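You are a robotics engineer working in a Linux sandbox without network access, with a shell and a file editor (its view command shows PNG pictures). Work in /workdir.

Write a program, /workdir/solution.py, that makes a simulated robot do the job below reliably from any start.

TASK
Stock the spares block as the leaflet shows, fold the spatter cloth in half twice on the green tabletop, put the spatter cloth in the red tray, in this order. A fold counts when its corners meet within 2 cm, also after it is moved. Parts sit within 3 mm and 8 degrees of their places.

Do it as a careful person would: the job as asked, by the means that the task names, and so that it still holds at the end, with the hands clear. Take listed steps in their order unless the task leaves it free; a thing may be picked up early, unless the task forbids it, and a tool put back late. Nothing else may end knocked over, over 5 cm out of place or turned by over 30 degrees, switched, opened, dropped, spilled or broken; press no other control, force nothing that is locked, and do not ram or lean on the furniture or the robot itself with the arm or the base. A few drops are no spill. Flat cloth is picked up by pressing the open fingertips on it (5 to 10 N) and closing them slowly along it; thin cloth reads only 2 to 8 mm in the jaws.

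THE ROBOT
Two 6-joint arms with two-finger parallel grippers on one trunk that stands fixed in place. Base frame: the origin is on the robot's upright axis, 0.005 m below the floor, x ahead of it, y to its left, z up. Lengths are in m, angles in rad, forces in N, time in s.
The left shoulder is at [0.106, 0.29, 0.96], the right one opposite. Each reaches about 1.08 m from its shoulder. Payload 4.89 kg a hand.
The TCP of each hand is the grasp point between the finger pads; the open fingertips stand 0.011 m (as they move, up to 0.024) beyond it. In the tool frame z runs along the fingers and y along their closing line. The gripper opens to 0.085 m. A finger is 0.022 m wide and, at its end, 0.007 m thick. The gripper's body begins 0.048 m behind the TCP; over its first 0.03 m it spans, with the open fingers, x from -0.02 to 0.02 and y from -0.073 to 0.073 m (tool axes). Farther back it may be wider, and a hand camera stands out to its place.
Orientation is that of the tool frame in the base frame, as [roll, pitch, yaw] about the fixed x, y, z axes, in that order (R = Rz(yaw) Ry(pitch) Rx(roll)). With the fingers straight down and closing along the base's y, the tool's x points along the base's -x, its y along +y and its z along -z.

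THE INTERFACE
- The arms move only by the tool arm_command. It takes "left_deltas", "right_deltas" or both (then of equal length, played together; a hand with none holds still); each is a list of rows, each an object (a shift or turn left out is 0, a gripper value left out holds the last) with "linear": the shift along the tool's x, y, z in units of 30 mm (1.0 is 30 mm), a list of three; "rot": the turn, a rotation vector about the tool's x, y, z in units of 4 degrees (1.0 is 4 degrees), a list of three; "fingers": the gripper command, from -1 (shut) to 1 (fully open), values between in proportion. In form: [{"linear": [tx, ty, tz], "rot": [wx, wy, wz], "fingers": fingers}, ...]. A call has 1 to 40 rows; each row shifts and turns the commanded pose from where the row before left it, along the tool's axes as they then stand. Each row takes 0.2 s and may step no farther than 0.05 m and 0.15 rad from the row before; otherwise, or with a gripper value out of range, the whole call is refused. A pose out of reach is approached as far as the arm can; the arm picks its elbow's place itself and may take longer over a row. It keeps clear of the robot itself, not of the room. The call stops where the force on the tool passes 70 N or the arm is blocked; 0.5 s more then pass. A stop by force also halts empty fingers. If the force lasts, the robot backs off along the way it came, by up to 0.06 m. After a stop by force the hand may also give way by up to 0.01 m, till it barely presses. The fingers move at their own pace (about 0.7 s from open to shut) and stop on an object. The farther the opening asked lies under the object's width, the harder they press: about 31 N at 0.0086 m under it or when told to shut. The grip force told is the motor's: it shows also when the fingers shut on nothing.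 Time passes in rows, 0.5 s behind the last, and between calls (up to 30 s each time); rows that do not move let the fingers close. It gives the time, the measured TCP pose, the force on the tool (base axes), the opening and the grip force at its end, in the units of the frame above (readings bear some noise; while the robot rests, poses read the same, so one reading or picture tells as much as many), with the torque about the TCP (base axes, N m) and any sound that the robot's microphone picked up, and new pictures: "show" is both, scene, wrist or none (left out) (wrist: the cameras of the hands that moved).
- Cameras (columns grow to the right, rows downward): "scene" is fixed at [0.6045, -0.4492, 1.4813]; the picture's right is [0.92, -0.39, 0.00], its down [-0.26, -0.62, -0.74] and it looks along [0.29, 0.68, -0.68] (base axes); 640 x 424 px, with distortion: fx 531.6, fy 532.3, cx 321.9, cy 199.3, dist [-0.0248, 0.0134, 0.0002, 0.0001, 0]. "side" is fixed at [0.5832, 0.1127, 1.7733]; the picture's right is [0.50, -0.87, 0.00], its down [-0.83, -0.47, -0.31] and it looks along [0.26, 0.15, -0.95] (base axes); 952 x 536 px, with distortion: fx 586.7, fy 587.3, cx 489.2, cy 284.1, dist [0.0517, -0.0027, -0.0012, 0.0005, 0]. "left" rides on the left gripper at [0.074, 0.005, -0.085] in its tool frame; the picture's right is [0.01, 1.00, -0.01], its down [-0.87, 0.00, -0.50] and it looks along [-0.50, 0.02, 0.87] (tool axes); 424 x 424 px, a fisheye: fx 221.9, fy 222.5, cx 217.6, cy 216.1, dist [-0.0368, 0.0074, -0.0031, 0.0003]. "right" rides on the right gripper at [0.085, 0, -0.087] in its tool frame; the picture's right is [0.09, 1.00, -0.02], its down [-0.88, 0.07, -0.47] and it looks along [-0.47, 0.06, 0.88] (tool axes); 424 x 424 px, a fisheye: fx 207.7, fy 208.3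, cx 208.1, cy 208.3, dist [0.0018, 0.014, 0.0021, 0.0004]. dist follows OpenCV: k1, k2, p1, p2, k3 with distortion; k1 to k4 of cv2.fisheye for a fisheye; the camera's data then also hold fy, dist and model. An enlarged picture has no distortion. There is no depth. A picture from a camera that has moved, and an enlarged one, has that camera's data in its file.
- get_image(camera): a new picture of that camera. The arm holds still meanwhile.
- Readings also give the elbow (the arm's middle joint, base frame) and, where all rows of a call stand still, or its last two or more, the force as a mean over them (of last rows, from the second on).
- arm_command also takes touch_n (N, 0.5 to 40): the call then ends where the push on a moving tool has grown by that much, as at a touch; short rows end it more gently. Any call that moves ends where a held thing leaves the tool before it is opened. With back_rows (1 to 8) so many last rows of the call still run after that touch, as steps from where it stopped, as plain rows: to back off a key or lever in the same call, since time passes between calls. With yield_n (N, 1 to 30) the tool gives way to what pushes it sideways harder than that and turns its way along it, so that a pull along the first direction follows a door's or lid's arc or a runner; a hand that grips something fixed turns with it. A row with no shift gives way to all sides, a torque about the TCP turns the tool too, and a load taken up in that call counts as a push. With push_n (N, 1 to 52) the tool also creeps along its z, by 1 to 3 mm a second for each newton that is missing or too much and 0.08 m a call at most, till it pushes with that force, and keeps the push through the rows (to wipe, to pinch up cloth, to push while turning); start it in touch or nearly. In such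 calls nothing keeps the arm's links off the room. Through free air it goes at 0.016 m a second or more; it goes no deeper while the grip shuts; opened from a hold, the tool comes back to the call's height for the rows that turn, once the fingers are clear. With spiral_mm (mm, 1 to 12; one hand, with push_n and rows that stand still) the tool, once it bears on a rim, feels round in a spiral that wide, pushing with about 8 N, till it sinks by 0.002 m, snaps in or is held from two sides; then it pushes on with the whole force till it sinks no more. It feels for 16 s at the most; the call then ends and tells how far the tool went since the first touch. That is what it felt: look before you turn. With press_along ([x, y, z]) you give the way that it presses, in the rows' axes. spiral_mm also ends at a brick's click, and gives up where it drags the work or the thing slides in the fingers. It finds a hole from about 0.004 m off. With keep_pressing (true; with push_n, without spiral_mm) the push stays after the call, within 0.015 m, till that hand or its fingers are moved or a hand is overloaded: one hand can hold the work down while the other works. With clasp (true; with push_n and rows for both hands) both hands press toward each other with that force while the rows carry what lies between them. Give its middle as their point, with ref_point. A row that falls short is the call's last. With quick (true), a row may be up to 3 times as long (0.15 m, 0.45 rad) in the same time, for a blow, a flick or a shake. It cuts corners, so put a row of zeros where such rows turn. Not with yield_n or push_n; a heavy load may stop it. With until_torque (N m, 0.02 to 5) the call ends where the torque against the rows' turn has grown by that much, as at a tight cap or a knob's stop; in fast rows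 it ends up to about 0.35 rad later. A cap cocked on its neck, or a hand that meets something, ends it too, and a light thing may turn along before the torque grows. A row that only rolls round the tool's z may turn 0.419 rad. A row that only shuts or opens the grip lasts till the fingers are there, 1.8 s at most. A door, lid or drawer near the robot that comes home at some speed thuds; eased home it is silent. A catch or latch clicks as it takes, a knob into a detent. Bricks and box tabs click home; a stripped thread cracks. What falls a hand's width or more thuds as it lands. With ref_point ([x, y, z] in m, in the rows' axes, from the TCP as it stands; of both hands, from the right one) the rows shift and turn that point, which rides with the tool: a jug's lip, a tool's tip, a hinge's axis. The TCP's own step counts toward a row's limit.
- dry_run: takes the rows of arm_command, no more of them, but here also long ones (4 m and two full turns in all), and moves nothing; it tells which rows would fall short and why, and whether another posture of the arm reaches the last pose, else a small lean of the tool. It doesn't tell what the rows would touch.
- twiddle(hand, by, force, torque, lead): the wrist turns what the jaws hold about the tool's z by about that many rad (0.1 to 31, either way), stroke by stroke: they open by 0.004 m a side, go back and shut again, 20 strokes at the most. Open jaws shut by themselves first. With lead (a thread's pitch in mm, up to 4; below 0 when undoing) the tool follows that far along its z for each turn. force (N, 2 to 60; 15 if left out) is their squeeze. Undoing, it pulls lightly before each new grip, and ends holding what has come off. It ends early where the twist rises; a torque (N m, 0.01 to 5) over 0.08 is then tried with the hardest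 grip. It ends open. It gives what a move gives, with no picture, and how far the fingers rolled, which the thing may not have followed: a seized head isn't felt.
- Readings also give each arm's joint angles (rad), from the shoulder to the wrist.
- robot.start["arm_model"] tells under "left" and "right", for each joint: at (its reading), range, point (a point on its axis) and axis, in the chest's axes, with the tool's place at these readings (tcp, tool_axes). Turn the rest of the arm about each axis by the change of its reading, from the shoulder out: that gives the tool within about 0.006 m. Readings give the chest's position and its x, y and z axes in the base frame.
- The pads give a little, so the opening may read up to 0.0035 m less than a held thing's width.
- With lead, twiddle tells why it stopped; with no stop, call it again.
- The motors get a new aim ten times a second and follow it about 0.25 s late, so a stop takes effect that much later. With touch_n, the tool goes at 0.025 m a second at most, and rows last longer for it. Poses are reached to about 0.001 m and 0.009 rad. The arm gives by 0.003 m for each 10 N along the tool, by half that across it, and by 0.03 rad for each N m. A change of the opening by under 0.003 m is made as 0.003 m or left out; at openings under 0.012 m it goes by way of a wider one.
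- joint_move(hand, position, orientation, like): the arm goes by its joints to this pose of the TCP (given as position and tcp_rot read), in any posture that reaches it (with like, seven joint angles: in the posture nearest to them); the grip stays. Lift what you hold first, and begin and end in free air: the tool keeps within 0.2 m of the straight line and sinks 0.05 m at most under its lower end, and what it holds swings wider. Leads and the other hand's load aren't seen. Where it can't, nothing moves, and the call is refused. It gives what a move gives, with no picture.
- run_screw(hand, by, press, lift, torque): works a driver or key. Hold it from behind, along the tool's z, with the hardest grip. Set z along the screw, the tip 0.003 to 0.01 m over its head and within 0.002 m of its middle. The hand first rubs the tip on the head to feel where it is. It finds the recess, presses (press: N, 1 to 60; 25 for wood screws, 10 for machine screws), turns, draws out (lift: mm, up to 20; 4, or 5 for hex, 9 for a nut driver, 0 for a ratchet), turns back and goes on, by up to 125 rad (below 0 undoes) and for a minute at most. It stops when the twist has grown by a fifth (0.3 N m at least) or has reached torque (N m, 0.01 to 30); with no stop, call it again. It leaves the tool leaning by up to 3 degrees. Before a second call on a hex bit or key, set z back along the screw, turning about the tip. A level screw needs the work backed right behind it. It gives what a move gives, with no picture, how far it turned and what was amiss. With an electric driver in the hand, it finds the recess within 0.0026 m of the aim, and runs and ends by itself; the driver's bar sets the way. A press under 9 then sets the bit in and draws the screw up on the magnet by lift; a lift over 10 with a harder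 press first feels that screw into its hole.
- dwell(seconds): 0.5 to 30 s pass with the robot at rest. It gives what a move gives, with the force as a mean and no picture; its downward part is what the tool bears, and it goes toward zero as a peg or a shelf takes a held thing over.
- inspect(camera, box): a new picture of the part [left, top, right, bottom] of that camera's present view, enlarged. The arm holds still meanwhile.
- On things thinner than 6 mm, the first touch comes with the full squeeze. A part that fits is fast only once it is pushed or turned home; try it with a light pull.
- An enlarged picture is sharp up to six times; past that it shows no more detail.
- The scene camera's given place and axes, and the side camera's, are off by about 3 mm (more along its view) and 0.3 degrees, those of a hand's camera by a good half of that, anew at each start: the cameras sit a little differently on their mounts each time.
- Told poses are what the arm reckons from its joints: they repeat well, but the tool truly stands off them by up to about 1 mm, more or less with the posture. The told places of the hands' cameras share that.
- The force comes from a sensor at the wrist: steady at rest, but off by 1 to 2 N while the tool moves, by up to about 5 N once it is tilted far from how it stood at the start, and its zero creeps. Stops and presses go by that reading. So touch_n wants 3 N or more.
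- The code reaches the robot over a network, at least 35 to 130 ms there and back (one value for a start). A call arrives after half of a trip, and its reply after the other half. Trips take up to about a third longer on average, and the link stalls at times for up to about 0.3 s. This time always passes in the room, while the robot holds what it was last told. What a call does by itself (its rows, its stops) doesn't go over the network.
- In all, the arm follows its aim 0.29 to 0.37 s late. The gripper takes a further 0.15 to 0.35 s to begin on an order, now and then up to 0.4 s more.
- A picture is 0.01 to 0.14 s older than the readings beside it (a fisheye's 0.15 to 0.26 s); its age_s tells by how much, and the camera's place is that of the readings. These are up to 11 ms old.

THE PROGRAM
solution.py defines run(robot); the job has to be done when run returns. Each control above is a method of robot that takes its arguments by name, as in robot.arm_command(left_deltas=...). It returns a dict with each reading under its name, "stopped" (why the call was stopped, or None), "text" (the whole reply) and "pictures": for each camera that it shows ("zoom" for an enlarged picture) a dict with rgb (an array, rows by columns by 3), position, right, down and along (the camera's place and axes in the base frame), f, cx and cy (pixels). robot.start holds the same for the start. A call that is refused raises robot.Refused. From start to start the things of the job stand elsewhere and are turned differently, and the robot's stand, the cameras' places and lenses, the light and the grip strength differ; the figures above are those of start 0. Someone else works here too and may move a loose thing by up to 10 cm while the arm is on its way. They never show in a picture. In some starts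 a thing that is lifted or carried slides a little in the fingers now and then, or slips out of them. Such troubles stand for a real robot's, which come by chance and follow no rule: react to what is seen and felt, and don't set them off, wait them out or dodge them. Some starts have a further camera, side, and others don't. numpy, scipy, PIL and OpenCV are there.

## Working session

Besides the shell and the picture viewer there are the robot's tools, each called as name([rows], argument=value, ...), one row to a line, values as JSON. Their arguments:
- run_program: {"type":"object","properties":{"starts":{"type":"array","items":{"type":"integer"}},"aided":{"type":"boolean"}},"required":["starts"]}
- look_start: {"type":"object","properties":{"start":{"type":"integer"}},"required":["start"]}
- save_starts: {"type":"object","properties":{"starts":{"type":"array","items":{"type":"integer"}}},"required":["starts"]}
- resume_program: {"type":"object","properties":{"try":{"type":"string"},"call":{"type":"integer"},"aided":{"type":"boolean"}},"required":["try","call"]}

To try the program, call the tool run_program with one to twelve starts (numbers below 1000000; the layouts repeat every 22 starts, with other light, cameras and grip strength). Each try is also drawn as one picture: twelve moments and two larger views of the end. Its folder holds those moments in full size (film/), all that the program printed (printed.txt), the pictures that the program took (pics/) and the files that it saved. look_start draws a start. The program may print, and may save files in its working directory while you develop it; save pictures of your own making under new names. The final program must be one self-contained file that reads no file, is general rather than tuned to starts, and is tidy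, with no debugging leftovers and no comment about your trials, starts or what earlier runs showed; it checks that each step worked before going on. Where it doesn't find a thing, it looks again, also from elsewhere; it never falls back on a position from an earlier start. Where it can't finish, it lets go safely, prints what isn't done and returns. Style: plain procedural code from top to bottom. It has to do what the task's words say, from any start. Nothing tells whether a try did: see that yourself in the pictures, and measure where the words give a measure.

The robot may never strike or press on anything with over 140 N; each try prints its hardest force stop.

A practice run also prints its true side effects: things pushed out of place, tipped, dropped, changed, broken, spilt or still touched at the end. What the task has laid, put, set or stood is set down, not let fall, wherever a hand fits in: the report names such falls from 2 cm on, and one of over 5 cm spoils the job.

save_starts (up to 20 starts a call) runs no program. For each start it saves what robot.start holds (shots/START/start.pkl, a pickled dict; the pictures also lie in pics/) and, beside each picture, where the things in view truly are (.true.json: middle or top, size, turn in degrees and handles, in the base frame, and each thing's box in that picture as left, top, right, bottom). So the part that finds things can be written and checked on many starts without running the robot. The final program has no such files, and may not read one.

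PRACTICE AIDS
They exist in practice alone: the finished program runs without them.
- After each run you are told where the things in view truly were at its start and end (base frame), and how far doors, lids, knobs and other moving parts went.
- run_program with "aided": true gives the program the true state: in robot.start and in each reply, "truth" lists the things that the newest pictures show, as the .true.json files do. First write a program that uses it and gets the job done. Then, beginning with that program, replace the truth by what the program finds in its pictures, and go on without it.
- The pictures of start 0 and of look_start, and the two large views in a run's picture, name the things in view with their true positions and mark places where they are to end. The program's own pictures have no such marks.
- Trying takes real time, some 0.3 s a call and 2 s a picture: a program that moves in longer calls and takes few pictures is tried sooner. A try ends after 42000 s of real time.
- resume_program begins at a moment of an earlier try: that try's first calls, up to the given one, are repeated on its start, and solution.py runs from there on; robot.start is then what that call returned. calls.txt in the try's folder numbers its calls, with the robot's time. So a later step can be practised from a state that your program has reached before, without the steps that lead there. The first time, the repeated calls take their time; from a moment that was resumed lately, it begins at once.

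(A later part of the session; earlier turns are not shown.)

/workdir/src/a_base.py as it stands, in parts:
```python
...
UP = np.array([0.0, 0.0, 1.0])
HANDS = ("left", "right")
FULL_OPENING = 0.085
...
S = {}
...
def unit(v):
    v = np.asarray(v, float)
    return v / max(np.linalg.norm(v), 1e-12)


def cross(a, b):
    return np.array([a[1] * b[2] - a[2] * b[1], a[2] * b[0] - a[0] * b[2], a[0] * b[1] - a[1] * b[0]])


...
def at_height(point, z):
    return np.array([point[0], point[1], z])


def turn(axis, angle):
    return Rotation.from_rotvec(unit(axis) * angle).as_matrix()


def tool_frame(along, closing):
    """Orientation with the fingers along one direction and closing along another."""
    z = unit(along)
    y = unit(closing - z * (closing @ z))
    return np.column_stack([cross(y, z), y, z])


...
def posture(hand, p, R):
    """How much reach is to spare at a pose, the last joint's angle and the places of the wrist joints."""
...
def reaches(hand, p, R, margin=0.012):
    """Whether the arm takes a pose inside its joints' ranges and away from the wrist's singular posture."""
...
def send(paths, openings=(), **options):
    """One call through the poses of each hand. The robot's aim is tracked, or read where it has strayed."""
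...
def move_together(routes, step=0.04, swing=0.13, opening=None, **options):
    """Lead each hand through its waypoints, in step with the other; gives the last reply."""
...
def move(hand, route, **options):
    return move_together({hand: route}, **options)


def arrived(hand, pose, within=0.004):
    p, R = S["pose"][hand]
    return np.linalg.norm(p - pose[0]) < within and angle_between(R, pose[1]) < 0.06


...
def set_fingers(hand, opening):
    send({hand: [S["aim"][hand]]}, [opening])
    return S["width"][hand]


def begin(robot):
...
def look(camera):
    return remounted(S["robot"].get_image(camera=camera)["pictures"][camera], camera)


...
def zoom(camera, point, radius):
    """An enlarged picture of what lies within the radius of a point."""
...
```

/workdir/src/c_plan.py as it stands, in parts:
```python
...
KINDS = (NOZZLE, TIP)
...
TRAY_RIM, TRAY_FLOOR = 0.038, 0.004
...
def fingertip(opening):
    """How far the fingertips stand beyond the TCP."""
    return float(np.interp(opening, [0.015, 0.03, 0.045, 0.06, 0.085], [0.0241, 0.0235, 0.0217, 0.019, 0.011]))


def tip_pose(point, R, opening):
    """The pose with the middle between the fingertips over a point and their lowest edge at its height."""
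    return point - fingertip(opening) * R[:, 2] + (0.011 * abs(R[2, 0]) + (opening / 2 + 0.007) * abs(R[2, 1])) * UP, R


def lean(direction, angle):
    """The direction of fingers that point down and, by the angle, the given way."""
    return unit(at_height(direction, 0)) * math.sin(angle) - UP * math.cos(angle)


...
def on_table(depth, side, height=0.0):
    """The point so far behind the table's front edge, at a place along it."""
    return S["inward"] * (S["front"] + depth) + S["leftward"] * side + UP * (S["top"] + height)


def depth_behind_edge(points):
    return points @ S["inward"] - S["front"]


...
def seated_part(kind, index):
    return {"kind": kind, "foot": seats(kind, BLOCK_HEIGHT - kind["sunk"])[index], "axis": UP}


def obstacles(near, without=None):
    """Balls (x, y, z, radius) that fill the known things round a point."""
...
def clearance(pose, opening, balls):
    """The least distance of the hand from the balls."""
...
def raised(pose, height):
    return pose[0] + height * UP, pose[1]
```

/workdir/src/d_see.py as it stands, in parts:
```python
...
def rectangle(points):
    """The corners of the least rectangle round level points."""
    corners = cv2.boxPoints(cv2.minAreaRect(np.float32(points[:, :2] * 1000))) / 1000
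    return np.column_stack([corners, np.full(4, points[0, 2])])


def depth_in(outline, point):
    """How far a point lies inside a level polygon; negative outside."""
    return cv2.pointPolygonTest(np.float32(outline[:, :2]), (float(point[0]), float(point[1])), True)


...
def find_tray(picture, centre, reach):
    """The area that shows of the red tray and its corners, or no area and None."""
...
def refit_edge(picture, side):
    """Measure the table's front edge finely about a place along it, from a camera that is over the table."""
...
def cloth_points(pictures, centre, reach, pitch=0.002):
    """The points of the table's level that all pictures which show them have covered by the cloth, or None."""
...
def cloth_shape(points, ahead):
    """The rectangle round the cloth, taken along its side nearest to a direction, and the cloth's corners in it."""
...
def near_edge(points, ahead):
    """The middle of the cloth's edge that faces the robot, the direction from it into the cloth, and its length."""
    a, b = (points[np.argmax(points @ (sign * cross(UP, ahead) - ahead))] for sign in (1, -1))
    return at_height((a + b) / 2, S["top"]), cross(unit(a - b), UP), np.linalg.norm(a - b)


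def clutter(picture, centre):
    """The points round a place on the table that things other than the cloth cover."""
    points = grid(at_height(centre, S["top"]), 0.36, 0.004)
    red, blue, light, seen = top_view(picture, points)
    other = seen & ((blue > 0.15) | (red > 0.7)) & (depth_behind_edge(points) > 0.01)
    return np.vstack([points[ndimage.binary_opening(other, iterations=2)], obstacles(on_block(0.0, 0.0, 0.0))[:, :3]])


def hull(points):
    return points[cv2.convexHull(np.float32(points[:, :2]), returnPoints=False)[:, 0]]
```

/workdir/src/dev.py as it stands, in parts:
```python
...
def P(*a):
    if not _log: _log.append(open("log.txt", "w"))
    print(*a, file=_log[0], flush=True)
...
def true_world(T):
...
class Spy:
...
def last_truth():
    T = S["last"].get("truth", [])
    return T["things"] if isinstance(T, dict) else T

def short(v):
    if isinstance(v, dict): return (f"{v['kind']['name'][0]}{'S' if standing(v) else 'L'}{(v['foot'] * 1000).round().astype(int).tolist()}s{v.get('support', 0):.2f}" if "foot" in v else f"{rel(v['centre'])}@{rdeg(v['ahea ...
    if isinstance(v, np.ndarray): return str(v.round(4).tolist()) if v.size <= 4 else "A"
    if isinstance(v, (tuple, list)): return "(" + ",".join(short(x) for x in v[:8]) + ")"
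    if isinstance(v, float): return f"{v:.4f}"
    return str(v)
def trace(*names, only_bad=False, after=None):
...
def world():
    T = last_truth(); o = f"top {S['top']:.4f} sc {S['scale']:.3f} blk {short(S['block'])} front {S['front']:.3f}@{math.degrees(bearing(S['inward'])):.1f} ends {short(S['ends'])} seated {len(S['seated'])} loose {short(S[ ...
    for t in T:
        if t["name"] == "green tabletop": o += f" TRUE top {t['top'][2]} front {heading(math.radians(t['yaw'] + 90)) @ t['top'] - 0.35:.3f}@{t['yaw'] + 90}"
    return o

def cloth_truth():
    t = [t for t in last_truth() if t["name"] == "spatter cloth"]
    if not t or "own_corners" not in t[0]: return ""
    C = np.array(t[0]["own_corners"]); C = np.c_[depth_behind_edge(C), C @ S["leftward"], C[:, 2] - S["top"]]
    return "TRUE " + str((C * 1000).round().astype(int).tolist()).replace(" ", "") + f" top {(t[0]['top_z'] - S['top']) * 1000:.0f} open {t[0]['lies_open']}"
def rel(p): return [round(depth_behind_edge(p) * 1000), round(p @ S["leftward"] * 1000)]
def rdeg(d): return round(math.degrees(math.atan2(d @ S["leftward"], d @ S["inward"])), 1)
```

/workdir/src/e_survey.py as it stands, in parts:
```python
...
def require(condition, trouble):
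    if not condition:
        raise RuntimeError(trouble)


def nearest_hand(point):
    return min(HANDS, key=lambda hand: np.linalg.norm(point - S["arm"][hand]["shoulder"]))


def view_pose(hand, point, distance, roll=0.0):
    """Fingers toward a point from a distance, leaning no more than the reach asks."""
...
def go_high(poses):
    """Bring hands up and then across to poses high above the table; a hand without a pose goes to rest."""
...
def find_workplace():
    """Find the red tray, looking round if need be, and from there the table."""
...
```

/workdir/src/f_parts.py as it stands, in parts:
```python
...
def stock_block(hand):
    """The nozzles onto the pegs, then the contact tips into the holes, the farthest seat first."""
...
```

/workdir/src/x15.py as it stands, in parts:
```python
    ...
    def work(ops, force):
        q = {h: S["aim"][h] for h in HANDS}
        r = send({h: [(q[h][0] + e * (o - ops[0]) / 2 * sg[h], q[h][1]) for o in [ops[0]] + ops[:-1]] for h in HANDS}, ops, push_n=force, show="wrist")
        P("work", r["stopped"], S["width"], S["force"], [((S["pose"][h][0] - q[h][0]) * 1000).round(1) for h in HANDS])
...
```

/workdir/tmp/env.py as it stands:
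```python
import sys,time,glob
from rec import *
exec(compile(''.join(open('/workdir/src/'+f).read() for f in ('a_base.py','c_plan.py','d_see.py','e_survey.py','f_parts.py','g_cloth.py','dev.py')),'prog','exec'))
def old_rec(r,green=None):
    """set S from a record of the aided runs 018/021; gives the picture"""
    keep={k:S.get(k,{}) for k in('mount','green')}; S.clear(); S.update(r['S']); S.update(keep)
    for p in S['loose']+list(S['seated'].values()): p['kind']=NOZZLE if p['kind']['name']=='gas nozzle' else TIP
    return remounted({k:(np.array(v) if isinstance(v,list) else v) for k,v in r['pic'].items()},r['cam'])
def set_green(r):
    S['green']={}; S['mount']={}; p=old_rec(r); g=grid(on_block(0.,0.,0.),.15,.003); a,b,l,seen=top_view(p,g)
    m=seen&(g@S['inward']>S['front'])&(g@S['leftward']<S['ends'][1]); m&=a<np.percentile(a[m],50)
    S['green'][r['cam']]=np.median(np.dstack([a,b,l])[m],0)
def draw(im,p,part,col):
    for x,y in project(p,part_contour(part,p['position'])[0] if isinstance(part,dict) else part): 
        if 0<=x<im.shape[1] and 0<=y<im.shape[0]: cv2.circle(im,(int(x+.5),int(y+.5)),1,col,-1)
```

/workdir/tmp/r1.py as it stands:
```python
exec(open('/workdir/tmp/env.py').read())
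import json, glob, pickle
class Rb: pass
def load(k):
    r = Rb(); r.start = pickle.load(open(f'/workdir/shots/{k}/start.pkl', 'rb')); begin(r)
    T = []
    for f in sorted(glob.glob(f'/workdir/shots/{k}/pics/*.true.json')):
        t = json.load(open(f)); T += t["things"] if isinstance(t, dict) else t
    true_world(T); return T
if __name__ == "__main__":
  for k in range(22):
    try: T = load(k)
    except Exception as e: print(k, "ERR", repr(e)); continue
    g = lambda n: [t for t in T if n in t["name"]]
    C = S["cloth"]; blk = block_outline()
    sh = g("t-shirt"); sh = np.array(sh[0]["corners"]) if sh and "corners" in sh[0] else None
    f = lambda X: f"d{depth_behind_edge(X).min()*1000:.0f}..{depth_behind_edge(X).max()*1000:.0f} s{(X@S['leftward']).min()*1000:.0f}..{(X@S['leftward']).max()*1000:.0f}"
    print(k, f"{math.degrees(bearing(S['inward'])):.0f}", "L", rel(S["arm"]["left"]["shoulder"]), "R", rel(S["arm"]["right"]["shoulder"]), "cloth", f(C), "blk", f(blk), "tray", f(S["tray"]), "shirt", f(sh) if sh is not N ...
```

View /workdir/tmp/m.png

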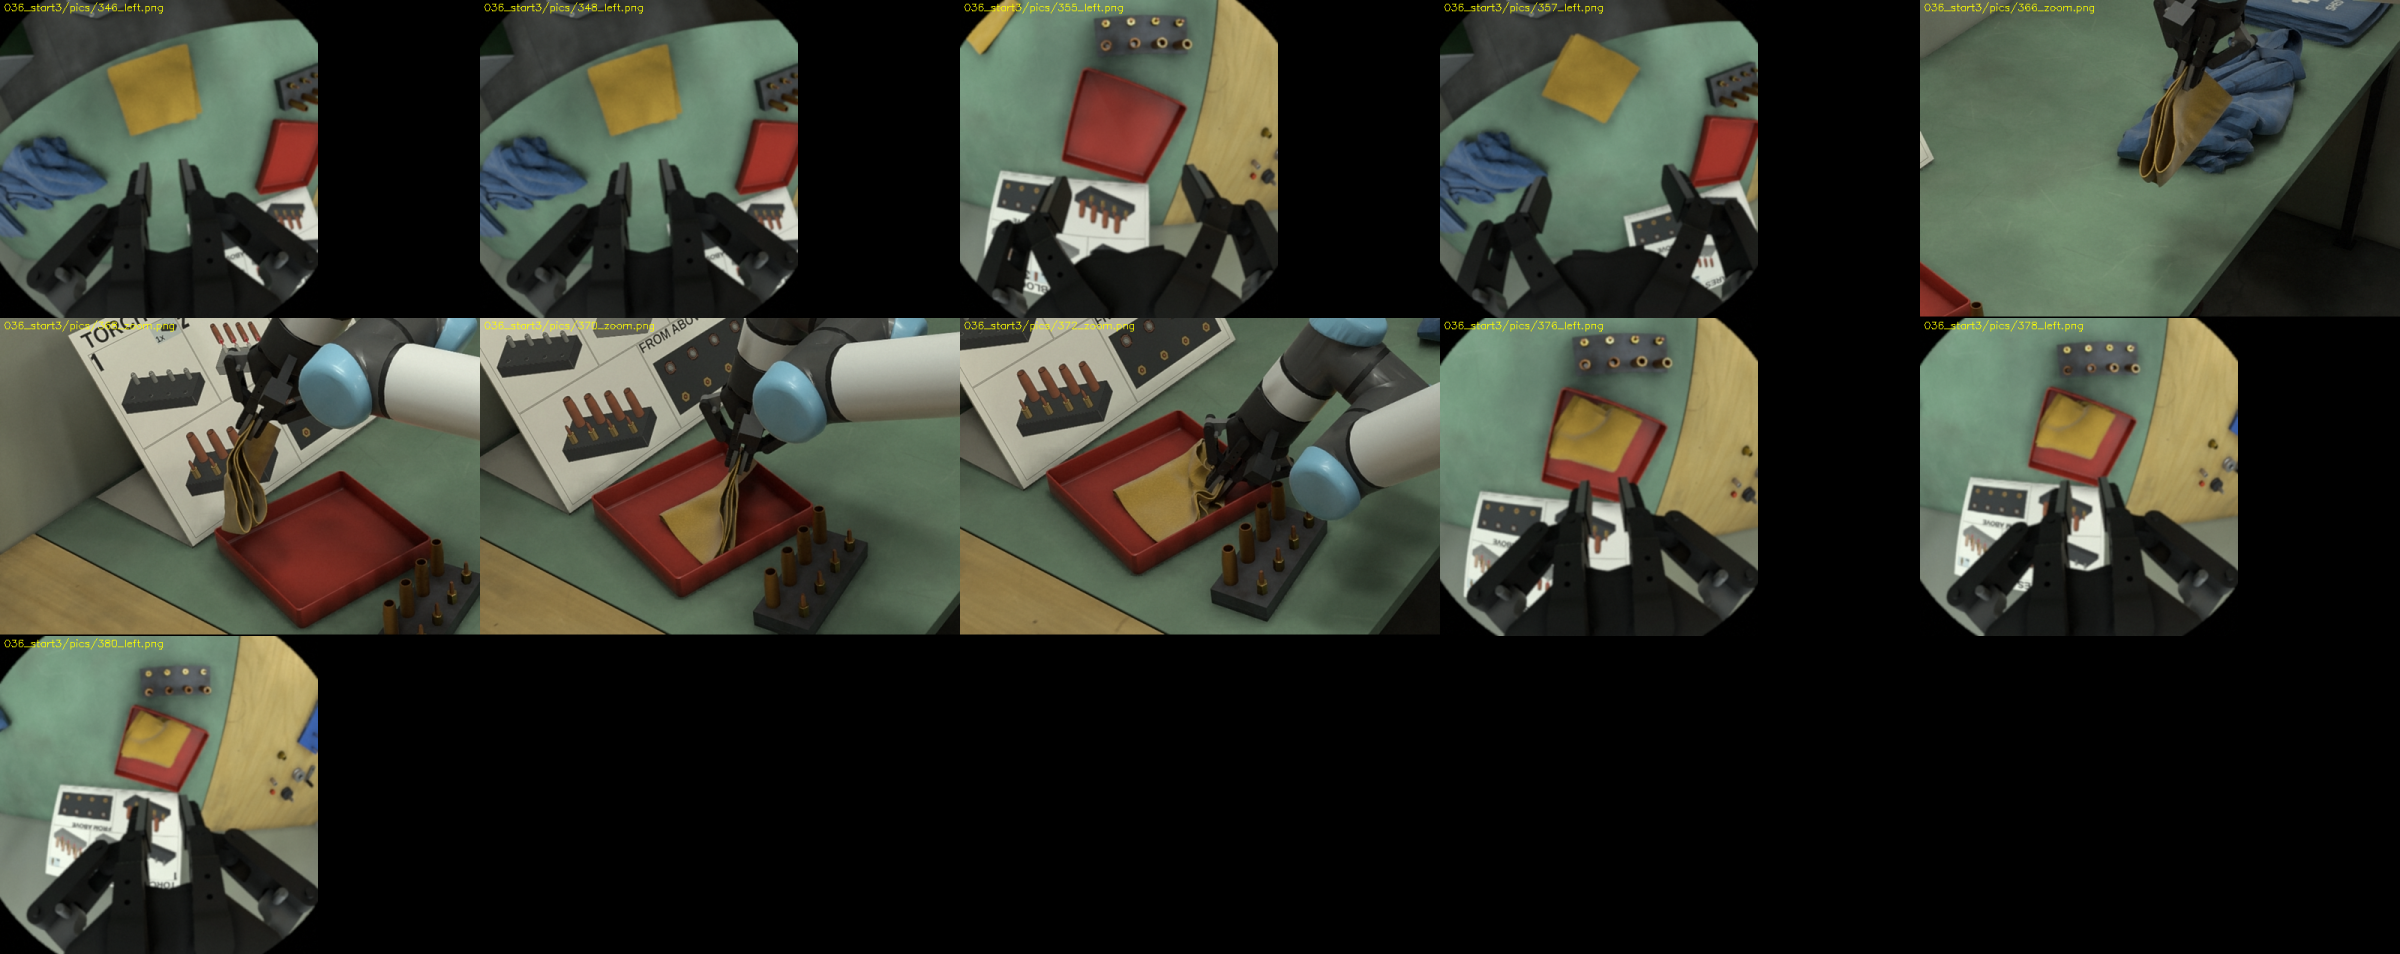

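```bash
cd /workdir && cat > src/g_cloth.py <<'E'


# ---------------------------------------------------------------- looking at the cloth

# An edge of the cloth is (middle, direction away from the robot, length).
OUTWARD = {"left": 1, "right": -1}


def see_cloth(hand):
    """Look at the cloth from above; notes what is round it and gives its shape."""
    for height in (0.16 + np.ptp(S["cloth"] @ S["inward"]) / 2, 0.34, 0.38, 0.34):
        centre = at_height(rectangle(S["cloth"]).mean(0), S["top"])
        spot = on_table(np.clip(depth_behind_edge(centre) + 0.05, 0.14, 0.42), centre @ S["leftward"])
        go_high({hand: view_pose(hand, spot, height)})
        picture = look(hand)
        points = cloth_points([picture], centre, 0.5)
        if points is not None:
            shape = cloth_shape(points, S["inward"])
            S["cloth"], S["clutter"] = shape["outline"], clutter(picture, centre)
            if np.linalg.norm(shape["centre"] - centre) < 0.05:
                refit_edge(picture, centre @ S["leftward"])
                return shape
    raise RuntimeError("the cloth was not found")


def expect_cloth(edge, length):
    middle, inward, width = edge
    S["cloth"] = np.array([middle + u * length * inward + v * width / 2 * cross(UP, inward)
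                           for u, v in ((0, -1), (1, -1), (1, 1), (0, 1))])


def within(points, outline, margin):
    return points is not None and all(depth_in(outline, point) > -margin for point in hull(points))


def folds_in(shape):
    """How often the cloth is folded in half, by its size against its size when flat; None if it lies otherwise."""
    sides = np.sort([shape["length"], shape["width"]]) / S["flat"]
    for folds, expected in enumerate(((1, 1), (0.5, 1), (0.5, 0.5))):
        if shape["fill"] > 0.88 and np.abs(sides - expected).max() < 0.1:
            return folds
    return None


def seen_edge(hands, expected, way):
    """The cloth's near (way 1) or far (way -1) edge on the table, by the corner that each hand's camera sees of it."""
    middle, inward, width = expected
    left, shifts = cross(UP, inward), []
    for hand in hands:
        corner = middle + OUTWARD[hand] * width / 2 * left
        points = cloth_points([look(hand)], corner, 0.09, 0.001)
        if points is not None:
            shift = at_height(points[np.argmax(points @ (OUTWARD[hand] * left - way * inward))] - corner, 0)
            shifts += [shift] * int(np.linalg.norm(shift) < 0.06)
    if not shifts:
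        return expected
    return middle + np.mean(shifts, 0), cross(unit(width * left + shifts[0] - shifts[-1]), UP), width


# ---------------------------------------------------------------- sliding and clamping the cloth

# The cloth is slid over the table's edge and clamped there, one finger under it and one on it.
# A hold gives for each hand how far to the left of an edge's middle it clamps, and how far it is swung round.
FLAT_OVERHANG, STRIP_OVERHANG, CORNER_OVERHANG = 0.021, 0.029, 0.036
EDGE_GAP, CLAMP_TILT, CLAMP_OPENING, CORNER_INSET = 0.003, 1.0, 0.048, 0.03


def holding_cloth(hands):
    return all(0.001 < S["width"][hand] < 0.012 for hand in hands)


def leaning(hand, pose_at, least):
    """Of the poses that a function gives for a lean, the first that the arm reaches from the least lean on."""
    poses = (pose_at(tilt) for tilt in np.arange(least, 1.2, 0.05))
    return next((pose for pose in poses if reaches(hand, *pose)), pose_at(least))


def clamp_pose(hand, hold, edge, ahead, height, tilt, opening=0.0):
    """A hand's pose with its lower fingertip so far ahead of an edge and above it, and its camera outward."""
    (middle, inward, _), (aside, swing) = edge, hold[hand]
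    left, way = cross(UP, inward), turn(UP, swing) @ inward
    tip = middle + aside * left + ahead * inward + height * UP
    clamping = tool_frame(lean(way, CLAMP_TILT), OUTWARD[hand] * lean(way, CLAMP_TILT + math.pi / 2))

    def pose_at(tilt):
        R = turn(left, CLAMP_TILT - tilt) @ clamping
        return tip + R @ [0, math.copysign(opening / 2, R[2, 1]), -fingertip(opening)], R
    return leaning(hand, pose_at, tilt) if tilt < CLAMP_TILT else pose_at(tilt)


def best_hold(asides, side):
    """The least swung hold that the arms can take at a place along the table's edge, or None."""
    rim = (on_table(0, side), S["inward"], 0)
    for swing in (0, -0.15, -0.3, -0.45, -0.6) if len(asides) > 1 else (0,):
        hold = {hand: (aside, swing) for hand, aside in asides.items()}
        if all(reaches(hand, *clamp_pose(hand, hold, rim, ahead, height, CLAMP_TILT)) for hand in hold
               for ahead, height in ((-0.1, 0.05), (-0.05, 0.1), (0, 0), (0, 0.1))):
            return hold
    return None


def best_side(asides, wanted, length, width):
    """The place along the table's edge where a cloth of this size lies clear of other things and is easy to clamp."""
    others = S["clutter"][depth_behind_edge(S["clutter"]) < length] @ S["leftward"]

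    def cost(side):
        hold, gap = best_hold(asides, side), np.abs(others - side).min(initial=1) - width / 2
        swing = -min(swing for _, swing in hold.values()) if hold else 100
        return 8 * max(0.025 - gap, 0) + abs(side - wanted) + 0.5 * swing
    return min(wanted + np.arange(-0.2, 0.201, 0.01), key=cost)


def angle_to_inward(direction):
    return math.atan2(-direction @ S["leftward"], direction @ S["inward"])


def slide_cloth(presses, closing, opening, pivot, goals):
    """Press the fingers of each hand on a point of the cloth and lead a pivot through goals (point, angle turned).

    Gives whether the cloth still lay where it was seen.
    """
    def route(hand, closing):
        poses = []
        for goal, angle in [(pivot, 0)] + goals:
            point, span = goal + turn(UP, angle) @ (presses[hand] - pivot), turn(UP, angle) @ closing
            away = cross(span, UP) * np.sign(cross(span, UP) @ (point - S["arm"][hand]["shoulder"]))
            poses.append(leaning(hand, lambda tilt: tip_pose(point, tool_frame(lean(away, tilt), span), opening), 0))
        return poses

    def winding(hand, poses):
        rolls = [posture(hand, *pose)[1] for pose in poses]
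        return np.abs(rolls).max() + 10 * (abs(rolls[-1] - rolls[0] + goals[-1][1]) > 2)

    routes = {hand: min(route(hand, closing), route(hand, -closing), key=lambda poses: winding(hand, poses)) for hand in presses}
    go_high({hand: raised(poses[0], 0.2) for hand, poses in routes.items()})
    move_together({hand: [raised(poses[0], 0.04)] for hand, poses in routes.items()}, opening=opening)
    if not all(arrived(hand, raised(poses[0], 0.04)) and within(cloth_points([look(hand)], presses[hand], 0.1), S["cloth"], 0.015)
               for hand, poses in routes.items()):
        return False
    move_together({hand: [raised(poses[0], 0.01)] for hand, poses in routes.items()}, step=0.015)
    send({hand: [S["aim"][hand]] * 7 for hand in routes}, push_n=4)
    move_together({hand: [raised(pose, (S["aim"][hand][0] - poses[0][0])[2]) for pose in poses[1:]]
                   for hand, poses in routes.items()}, step=0.006, swing=0.07, push_n=4)
    move_together({hand: [raised(S["aim"][hand], 0.04)] for hand in routes}, step=0.02)
    S["cloth"] = goals[-1][0] + (S["cloth"] - pivot) @ turn(UP, goals[-1][1]).T
    S["open"] = turn(UP, goals[-1][1]) @ S["open"]
    return True


def shape_as_expected(hand):
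    """The cloth's shape if it lies where it was slid to, else None."""
    expected = S["cloth"]
    shape = see_cloth(hand)
    return shape if within(shape["outline"], expected, 0.03) and depth_behind_edge(shape["outline"]).min() < -0.005 else None


def turn_to_edge(hand, shape, along, overhang):
    """Turn the folded cloth so that a direction in it points away from the robot and its near end overhangs the table.

    Gives its shape there, or None.
    """
    centre, length, angle = shape["centre"], np.ptp(shape["outline"] @ along), angle_to_inward(along)
    side = best_side({hand: 0}, centre @ S["leftward"], length, 0.2)
    goals = [(on_table(length / 2 + 0.01, side), angle)] * (abs(angle) > 0.3)
    goals.append((on_table(((centre - shape["outline"]) @ along).max() - overhang, side), angle))
    return shape_as_expected(hand) if slide_cloth({hand: centre}, along, FULL_OPENING, centre, goals) else None


def carry_cloth(hold, edge, path, **options):
    """Lead the hands along a path of (ahead, height, lean) from an edge; whether they still hold the cloth."""
    reply = move_together({hand: [clamp_pose(hand, hold, edge, *point) for point in path] for hand in hold}, **options)
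    return not reply["stopped"] and holding_cloth(hold)


def work_fingers(hold, edge, path):
    """Move the hands and their fingers together through a path of (ahead, height, lean, opening), a row each."""
    send({hand: [clamp_pose(hand, hold, edge, *point) for point in path] for hand in hold}, [point[3] for point in path])


def clamp_overhang(asides, middle):
    """Clamp the cloth beside a point that overhangs the table; gives the hold and the depth of the bite, or None."""
    hold = best_hold(asides, middle @ S["leftward"])
    if not hold:
        return None
    gap = EDGE_GAP + max(0.011 * abs(math.sin(swing)) for _, swing in hold.values())
    rim = (on_table(-gap, middle @ S["leftward"]), S["inward"], 0)
    way_in = [(ahead, height, CLAMP_TILT, CLAMP_OPENING)
              for ahead, height in ((-0.06, 0.03), (-0.05, -0.02), (-0.01, -0.024), (0, -0.024))]
    go_high({hand: clamp_pose(hand, hold, rim, -0.06, 0.14, 0.7) for hand in hold})
    carry_cloth(hold, rim, way_in[:-1], opening=CLAMP_OPENING)
    carry_cloth(hold, rim, way_in[-1:], step=0.003, touch_n=4)
    work_fingers(hold, rim, [(0, -opening / 2, CLAMP_TILT, opening) for opening in np.linspace(CLAMP_OPENING, 0.016, 9)])
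    work_fingers(hold, rim, [(0, 0.002, CLAMP_TILT, 0)] * 4)
    if holding_cloth(hold):
        return hold, (rim[0] - middle) @ S["inward"]
    work_fingers(hold, rim, [(0, 0, CLAMP_TILT, 0.02)] * 3)
    carry_cloth(hold, rim, [(-0.04, -0.008, CLAMP_TILT, 0.02), way_in[0]])
    return None


def lay_edge(hold, edge, bite, tilt, level):
    """Lower the held edge onto an edge, the fingers leaning toward the cloth, and draw them off it."""
    way = math.copysign(1, tilt)
    path = [(way * (bite + ahead), level + height, share * tilt)
            for ahead, height, share in ((0.032, 0.05, 0.7), (0.012, 0.022, 1), (0.007, 0.006, 1))]
    carry_cloth(hold, edge, path, step=0.012)
    work_fingers(hold, edge, [(*path[-1], opening) for opening in (0.014, 0.018, 0.022, 0.022)])
    carry_cloth(hold, edge, [(-0.008 * way, level + height, tilt, 0.022) for height in (bite + 0.005, 0.09)], step=0.01)


# ---------------------------------------------------------------- folding the cloth and putting it away

def fold_first(hand, shape):
    """Hang the cloth from its near corners, lay its lower half down away from the robot and bring the corners back."""
    middle, inward, width = near_edge(shape["outline"], shape["ahead"])
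    left, asides = cross(UP, inward), {hand: OUTWARD[hand] * (width / 2 - CORNER_INSET) for hand in HANDS}
    presses = {hand: middle + 0.042 * inward + 0.95 * aside * left for hand, aside in asides.items()}
    if depth_behind_edge(middle) < 0.003:
        slide_cloth({hand: point + 0.03 * inward for hand, point in presses.items()}, left, 0.03, middle,
                    [(middle + 0.045 * S["inward"], 0)])
        return
    side = best_side(asides, middle @ S["leftward"], shape["length"] - FLAT_OVERHANG, width)
    shape = (slide_cloth(presses, left, 0.03, middle, [(on_table(-FLAT_OVERHANG, side), angle_to_inward(inward))])
             and shape_as_expected(hand))
    clamped = shape and clamp_overhang(asides, near_edge(shape["outline"], shape["ahead"])[0])
    if not clamped:
        return
    hold, bite = clamped
    hang, laid = shape["length"] - bite, (on_table(0.03, side), S["inward"], width)
    if (carry_cloth(hold, laid, [(-0.03, 0.04, CLAMP_TILT), (0.05, 0.16, 0.5), (0.05, hang + 0.015, 0.1),
                                 (0, hang + 0.015, 0)], step=0.02)
            and carry_cloth(hold, laid, [(0, hang - 0.005, 0), (0.035, hang - 0.045, 0), (0.15, 0.115, 0.1),
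                                         (0.09, 0.1, 0.3)], step=0.012)):
        laid = seen_edge(hold, laid, 1)
    lay_edge(hold, laid, bite + 0.003, 0.6, 0.004)
    expect_cloth(laid, shape["length"] / 2)
    S["open"] = -laid[1]


def fold_second(hand, shape):
    """Turn the strip end on, draw it toward the robot by its near end and turn that end over onto the far one."""
    along = shape["ahead"] if shape["length"] > shape["width"] else cross(UP, shape["ahead"])
    shape = turn_to_edge(hand, shape, along * OUTWARD[hand] * np.sign(cross(UP, along) @ S["open"]), STRIP_OVERHANG)
    edge = shape and near_edge(shape["outline"], shape["ahead"])
    clamped = edge and clamp_overhang({hand: 0}, edge[0])
    if not clamped:
        return
    (hold, bite), half = clamped, shape["length"] / 2
    laid = (on_table(0.02 + half, edge[0] @ S["leftward"]), S["inward"], edge[2])
    arc = [(-half - (half - bite) * math.cos(angle), (half - bite) * math.sin(angle), min(1.4 - angle, CLAMP_TILT))
           for angle in np.linspace(0.2, 1.7, 7)]
    if carry_cloth(hold, laid, [(-half - 0.03, 0.01, CLAMP_TILT)] + arc, step=0.012):
        laid = seen_edge(hold, laid, -1)
    lay_edge(hold, laid, bite, -0.6, 0.008)
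    expect_cloth(laid, -half)
    S["open"] = S["inward"] + OUTWARD[hand] * S["leftward"]


def diagonal(shape, direction):
    """The direction of the cloth's diagonal that is nearest to a given one."""
    return max((unit(corner - at_height(shape["centre"], corner[2])) for corner in rectangle(shape["outline"])),
               key=lambda way: way @ direction)


def see_tray(hand, hold, height):
    """Carry the cloth to where the hand's camera sees all of the tray past it, and note the tray's place."""
    for aside in (0.12, 0.16, 0.08):
        middle = at_height(S["tray"].mean(0), S["top"])
        way = unit(at_height(middle - S["arm"][hand]["shoulder"], 0))
        if not carry_cloth(hold, (middle - OUTWARD[hand] * aside * cross(UP, way), way, 0), [(-0.14, height, 0.2)], step=0.02):
            return False
        area, corners = find_tray(look(hand), middle, 0.35)
        if area:
            S["tray"] = corners
            if area > 0.025:
                return True
    return False


def place_in_tray(hand, hold, length, bite):
    """The held corner's place and the cloth's direction, along that diagonal of the tray which suits the hand best."""
    middle = at_height(S["tray"].mean(0), S["top"] + TRAY_FLOOR)

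    def cost(laid):
        first, last = (clamp_pose(hand, hold, laid, *point) for point in ((length - 0.02, length, 0.2), (bite, 0.01, 0.45)))
        return (10 * (not (reaches(hand, *first) and reaches(hand, *last))) + first[1][2, 2]
                + abs(posture(hand, *last)[1] - posture(hand, *S["aim"][hand])[1])
                - 100 * min(clearance(last, 0.022, obstacles(last[0])), 0.02))
    return min(((middle - length / 2 * way, way, 0) for way in map(unit, S["tray"] - S["tray"].mean(0))), key=cost)


def carry_to_tray(hand, shape):
    """Hang the folded cloth from its open corner, set the opposite one into the tray's far corner and lay it down."""
    shape = turn_to_edge(hand, shape, diagonal(shape, -S["open"]), CORNER_OVERHANG)
    if not shape:
        return
    along = diagonal(shape, S["inward"])
    extent = (shape["outline"] - shape["centre"]) @ along
    corner, length = shape["centre"] + extent.min() * along, np.ptp(extent)
    clamped = clamp_overhang({hand: 0}, corner)
    if not clamped:
        return
    hold, bite = clamped
    hang, laid = length - bite, (on_table(0.02, corner @ S["leftward"]), S["inward"], 0)
    if (carry_cloth(hold, laid, [(-0.02, 0.04, CLAMP_TILT), (0.05, hang, 0.5), (0.05, hang + 0.1, 0.2)], step=0.02)
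            and see_tray(hand, hold, hang + 0.1)):
        laid = place_in_tray(hand, hold, length, bite)
    carry_cloth(hold, laid, [(length - 0.02, hang + height, 0.2) for height in (0.1, 0.02)], step=0.02)
    carry_cloth(hold, laid, [(length - 0.025, hang - 0.005, 0.25), (length - 0.07, hang - 0.045, 0.3)], step=0.012)
    lay_edge(hold, laid, bite - 0.005, 0.45, 0.002)
    S["cloth"] = laid[0] + (S["cloth"] - corner) @ turn(UP, -angle_to_inward(laid[1])).T
    S["open"] = -laid[1]


def fold_and_stow(hand):
    """Look at the cloth and do what is due, till it lies in the tray folded twice."""
    S["open"] = -S["inward"]
    for _ in range(12):
        shape = see_cloth(hand)
        S.setdefault("flat", (shape["length"] + shape["width"]) / 2)
        folds = folds_in(shape)
        require(folds is not None, "the cloth lies in a heap")
        if folds == 2 and within(shape["outline"], S["tray"], 0.006):
            return
        require(depth_in(S["tray"], shape["centre"]) < -0.03, "the cloth lies on the tray's rim")
        (fold_first, fold_second, carry_to_tray)[folds](hand, shape)
    raise RuntimeError("the cloth could not be taken hold of")
E
cat > src/h_run.py <<'E'


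# ---------------------------------------------------------------- the job

def let_go():
    """Set down whatever a hand still holds, and bring both hands clear of the work."""
    for hand in HANDS:
        if S["width"][hand] > 0.001 and S["grip"][hand] > 8:
            p, R = S["aim"][hand]
            move(hand, [(at_height(p, S["top"] + 0.03), R)], step=0.005, touch_n=4)
            set_fingers(hand, S["width"][hand] + 0.015)
    go_high({})


def run(robot):
    begin(robot)
    to_do = ["stock the spares block", "fold the spatter cloth twice and put it in the red tray"]
    try:
        stock_block(find_workplace())
        to_do.pop(0)
        fold_and_stow(nearest_hand(S["tray"].mean(0)))
    except (RuntimeError, robot.Refused) as trouble:
        print(f"Stopped: {trouble}. Not done: {'; '.join(to_do)}.")
    let_go()
E
cat > src/dev2.py <<'E'

def gaps():
    t = [t for t in last_truth() if t["name"] == "spatter cloth"]
    if not t or "own_corners" not in t[0]: return ""
    C = np.array(t[0]["own_corners"]); D = np.linalg.norm(C[:, None] - C, axis=2) * 1000
    return f" GAP {D[0, 3]:.0f} {D[1, 2]:.0f} max {D.max():.0f}"
def st(): return cloth_truth() + gaps() + f" w {S['width']['left'] * 1000:.1f} {S['width']['right'] * 1000:.1f} g {S['grip']['left']:.0f} {S['grip']['right']:.0f}"
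_le = seen_edge
def seen_edge(hands, e, way):
    r = _le(hands, e, way); P("  seen_edge", rel(e[0]), rel(r[0]), rdeg(r[1]), short(e[2]), cloth_truth()); return r
PEEK = [0]
def peek(hold):
    c = np.mean([S["pose"][h][0] for h in hold], 0)
    zoom("scene", c * [1, 1, 0.5] + [0, 0, S["top"] / 2] + 0.03 * S["inward"], 0.2); P("  peek", S["robot"].n, st())
_cc = carry_cloth
def carry_cloth(hold, edge, path, **k):
    was = holding_cloth(hold) and "opening" not in k
    r = _cc(hold, edge, path, **k)
    err = max(np.linalg.norm(S["pose"][h][0] - clamp_pose(h, hold, edge, *path[-1])[0]) for h in hold)
    if err > 0.003: P("  SHORT", S["robot"].n, round(err * 1000), short(path[-1]))
    if was and not r: P("  LOST")
    if was and (PEEK[0] or not r): peek(hold)
    return r
_co = clamp_overhang
def clamp_overhang(asides, middle):
    r = _co(asides, middle); P(S["robot"].n, "clamp", rel(middle), "->", r and (short(list(r[0].values())[0]), short(r[1])), st()); return r
trace("see_cloth", after=lambda: cloth_truth() + gaps())
trace("slide_cloth", "see_tray", "shape_as_expected", only_bad=True)
def start(robot):
    begin(Spy(robot))
    S["robot"].get_image(camera="scene"); true_world(last_truth()); S["loose"] = []
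    S["seated"] = {(k["name"], i): seated_part(k, i) for k in KINDS for i in range(4)}
    return nearest_hand(S["tray"].mean(0))
E
cat > src/xc.py <<'E'

def run(robot):
    PEEK[0] = 1
    try: fold_and_stow(start(robot))
    except RuntimeError as e: print("FAILED", e)
    let_go()
E
cat > src/xf.py <<'E'

trace("seat_part", "overlook", "sight_block", "look_at_part", "take", "set_down", "hover_over_seat", "insert", "go", "update_block", "staging", only_bad=True)
trace("survey", after=lambda: world()[:200])
_run = run
def run(robot): _run(Spy(robot))
E
sed -i 's#src/g_\*.py#src/[gh]_*.py#' mk; ./mk dev2 xc; cd tmp; cat > r4.py <<'E'
from r1 import *
load(3)
for hand in HANDS:
    p=on_table(0.1,0.1,0.02)
    print([round(posture(hand,p,tool_frame(-UP,turn(UP,a)@S["leftward"]))[1],2) for a in (0,0.5,1.0)])
E
python r4.py
```

```text
[-0.26, -0.76, -1.26]
[0.53, 0.03, -0.47]
```

resume_program(try="023_start12", call=161, aided=true)

```text
start 12: the program ran to its end; ended at 487 s after 85 calls; force stops 0; side effects: none; picture: runs/037_start12/film.png
truly, at the start (base frame, m): spares block middle [0.92, -0.114, 0.759], turned -119.0 degrees; gas nozzle middle [0.983, -0.024, 0.762], turned 39.0 degrees; contact tip middle [0.779, -0.157, 0.742], turned 52.0 degrees; gas nozzle middle [0.809, -0.059, 0.762], turned -68.0 degrees; contact tip middle [0.747, -0.2, 0.742], turned 66.0 degrees; gas nozzle middle [0.852, -0.055, 0.762], turned -18.0 degrees; contact tip middle [0.834, -0.207, 0.742], turned 50.0 degrees; gas nozzle middle [0.784, -0.123, 0.762], turned -41.0 degrees; contact tip middle [0.837, -0.29, 0.742], turned 61.0 degrees; spatter cloth middle [0.736, -0.413, 0.737], its own corners [[0.731, -0.211, 0.737], [0.533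, -0.407, 0.738], [0.751, -0.604, 0.737], [0.921, -0.429, 0.737]], 96% lying open; green tabletop top [0.543, -0.772, 0.736], turned -134.0 degrees; red tray top [1.036, -0.287, 0.74], turned -134.0 degrees; blue work t-shirt middle [0.391, -0.666, 0.758], its own corners (two of the hem, then the upper outer ends) [[0.582, -0.576, 0.737], [0.429, -0.623, 0.737], [0.45, -0.771, 0.748], [0.533, -0.629, 0.752]], the middle of its top edge [0.288, -0.793, 0.777], 23% lying open
truly, at the end (base frame, m): spares block middle [0.918, -0.115, 0.759], turned -119.0 degrees; gas nozzle middle [0.968, -0.069, 0.786], turned 53.0 degrees; contact tip middle [0.889, -0.123, 0.771], turned 46.0 degrees; gas nozzle middle [0.906, -0.181, 0.786], turned -22.0 degrees; contact tip middle [0.868, -0.16, 0.771], turned 105.0 degrees; gas nozzle middle [0.948, -0.107, 0.786], turned 40.0 degrees; contact tip middle [0.93, -0.049, 0.771], turned 77.0 degrees; gas nozzle middle [0.927, -0.144, 0.786], turned -41.0 degrees; contact tip middle [0.91, -0.086, 0.771], turned 46.0 degrees; spatter cloth middle [1.034, -0.285, 0.746], its own corners [[0.954, -0.297, 0.744], [0.948, -0.292, 0.743], [0.95, -0.294, 0.741], [0.952, -0.285, 0.744]], 25% lying open; green tabletop top [0.543, -0.772, 0.736], turned -134.0 degrees; red tray top [1.036, -0.287, 0.74], turned -134.0 degrees; blue work t-shirt middle [0.391, -0.666, 0.758], its own corners (two of the hem, then the upper outer ends) [[0.582, -0.576, 0.737], [0.429, -0.623, 0.737], [0.45, -0.771, 0.748], [0.533, -0.629, 0.752]], the middle of its top edge [0.288, -0.793, 0.777], 23% lying open
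```

```bash
cd /workdir && N=30 W=230 ./show 1 7 0.5
```

```text
3 314 see_cloth (right) -> [240, 213]@-1.0 307x281 f0.96 TRUE [[93,357,1],[86,77,2],[379,87,1],[380,332,1]] top 22 open 0.96 GAP 289 292 max 393
13 336 see_cloth (right) -> [134, 215]@-1.0 307x287 f0.95 TRUE [[-11,358,-2],[-22,79,-8],[268,80,1],[276,334,1]] top 9 open 0.97 GAP 288 290 max 394
18 clamp [-15, 220] -> ('(0.1100,0)', '0.0119') TRUE [[-12,358,7],[-24,81,15],[264,79,1],[272,334,1]] top 16 open 0.97 GAP 286 289 max 393 w 1.5 1.5 g 44 44
  peek 21 TRUE [[28,355,321],[32,78,336],[17,76,42],[17,327,31]] top 336 open 0.09 GAP 292 294 max 395 w 1.5 1.5 g 44 43
  peek 23 TRUE [[116,353,111],[114,76,126],[58,66,4],[27,330,1]] top 126 open 0.49 GAP 143 134 max 312 w 1.5 1.5 g 44 44
  seen_edge [30, 217] [43, 200] 6.0 0.2800 TRUE [[116,353,111],[114,77,126],[58,66,4],[27,330,1]] top 126 open 0.49
  peek 27 TRUE [[43,338,18],[66,61,32],[58,66,4],[27,330,1]] top 32 open 0.47 GAP 25 29 max 278 w 1.5 1.5 g 44 44
31 375 see_cloth (right) -> [105, 202]@3.6 152x285 f0.92 TRUE [[34,337,2],[54,59,3],[58,66,1],[27,330,1]] top 27 open 0.47 GAP 10 8 max 278
40 393 see_cloth (right) -> [119, 200]@-2.3 284x154 f0.91 TRUE [[-23,146,-3],[255,142,3],[249,145,1],[-20,140,-3]] top 27 open 0.46 GAP 6 7 max 278
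45 clamp [-21, 213] -> ('(0,0)', '0.0180') TRUE [[-25,147,8],[254,141,3],[249,145,1],[-22,140,1]] top 27 open 0.46 GAP 10 6 max 279 w 21.6 2.4 g 0 44
  peek 47 TRUE [[82,178,127],[149,139,3],[147,143,1],[78,167,118]] top 142 open 0.23 GAP 15 5 max 146 w 21.6 2.4 g 0 44
  seen_edge [162, 213] [154, 210] 0.0 0.1344 TRUE [[77,165,131],[149,139,3],[147,143,1],[75,158,120]] top 142 open 0.23
  peek 50 TRUE [[152,146,13],[150,138,3],[147,142,1],[146,137,8]] top 30 open 0.25 GAP 11 5 max 13 w 21.6 2.4 g 0 43
54 423 see_cloth (right) -> [84, 204]@-1.0 146x153 f0.95 TRUE [[154,146,3],[150,138,3],[147,142,1],[145,136,4]] top 19 open 0.25 GAP 13 5 max 13
64 446 see_cloth (right) -> [62, 208]@-40.8 155x147 f0.92 TRUE [[-29,192,1],[-32,198,0],[-28,198,-2],[-32,206,1]] top 22 open 0.25 GAP 14 5 max 14
69 clamp [-34, 203] -> ('(0,0)', '0.0312') TRUE [[-25,193,21],[-27,199,22],[-25,199,18],[-29,206,24]] top 24 open 0.25 GAP 14 5 max 14 w 21.6 4.4 g 0 44
  peek 71 TRUE [[64,193,281],[63,199,283],[64,198,278],[65,207,284]] top 284 open 0.12 GAP 14 5 max 14 w 21.6 4.1 g 0 44
  peek 73 TRUE [[189,467,282],[184,469,285],[185,468,280],[177,476,285]] top 285 open 0.12 GAP 14 5 max 14 w 21.6 4.1 g 0 44
  peek 76 TRUE [[412,547,199],[407,548,201],[409,550,197],[400,555,203]] top 203 open 0.15 GAP 15 5 max 15 w 21.6 4.1 g 0 43
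  peek 78 TRUE [[381,517,139],[377,519,141],[378,519,137],[371,526,142]] top 142 open 0.15 GAP 13 4 max 13 w 21.6 4.1 g 0 44
  peek 80 TRUE [[322,457,39],[318,459,41],[319,459,36],[312,466,42]] top 42 open 0.23 GAP 13 5 max 13 w 21.6 4.1 g 0 44
84 483 see_cloth (right) -> [366, 517]@5.3 157x144 f0.92 TRUE [[312,449,8],[304,448,7],[307,448,5],[302,456,8]] top 23 open 0.25 GAP 12 3 max 12
```

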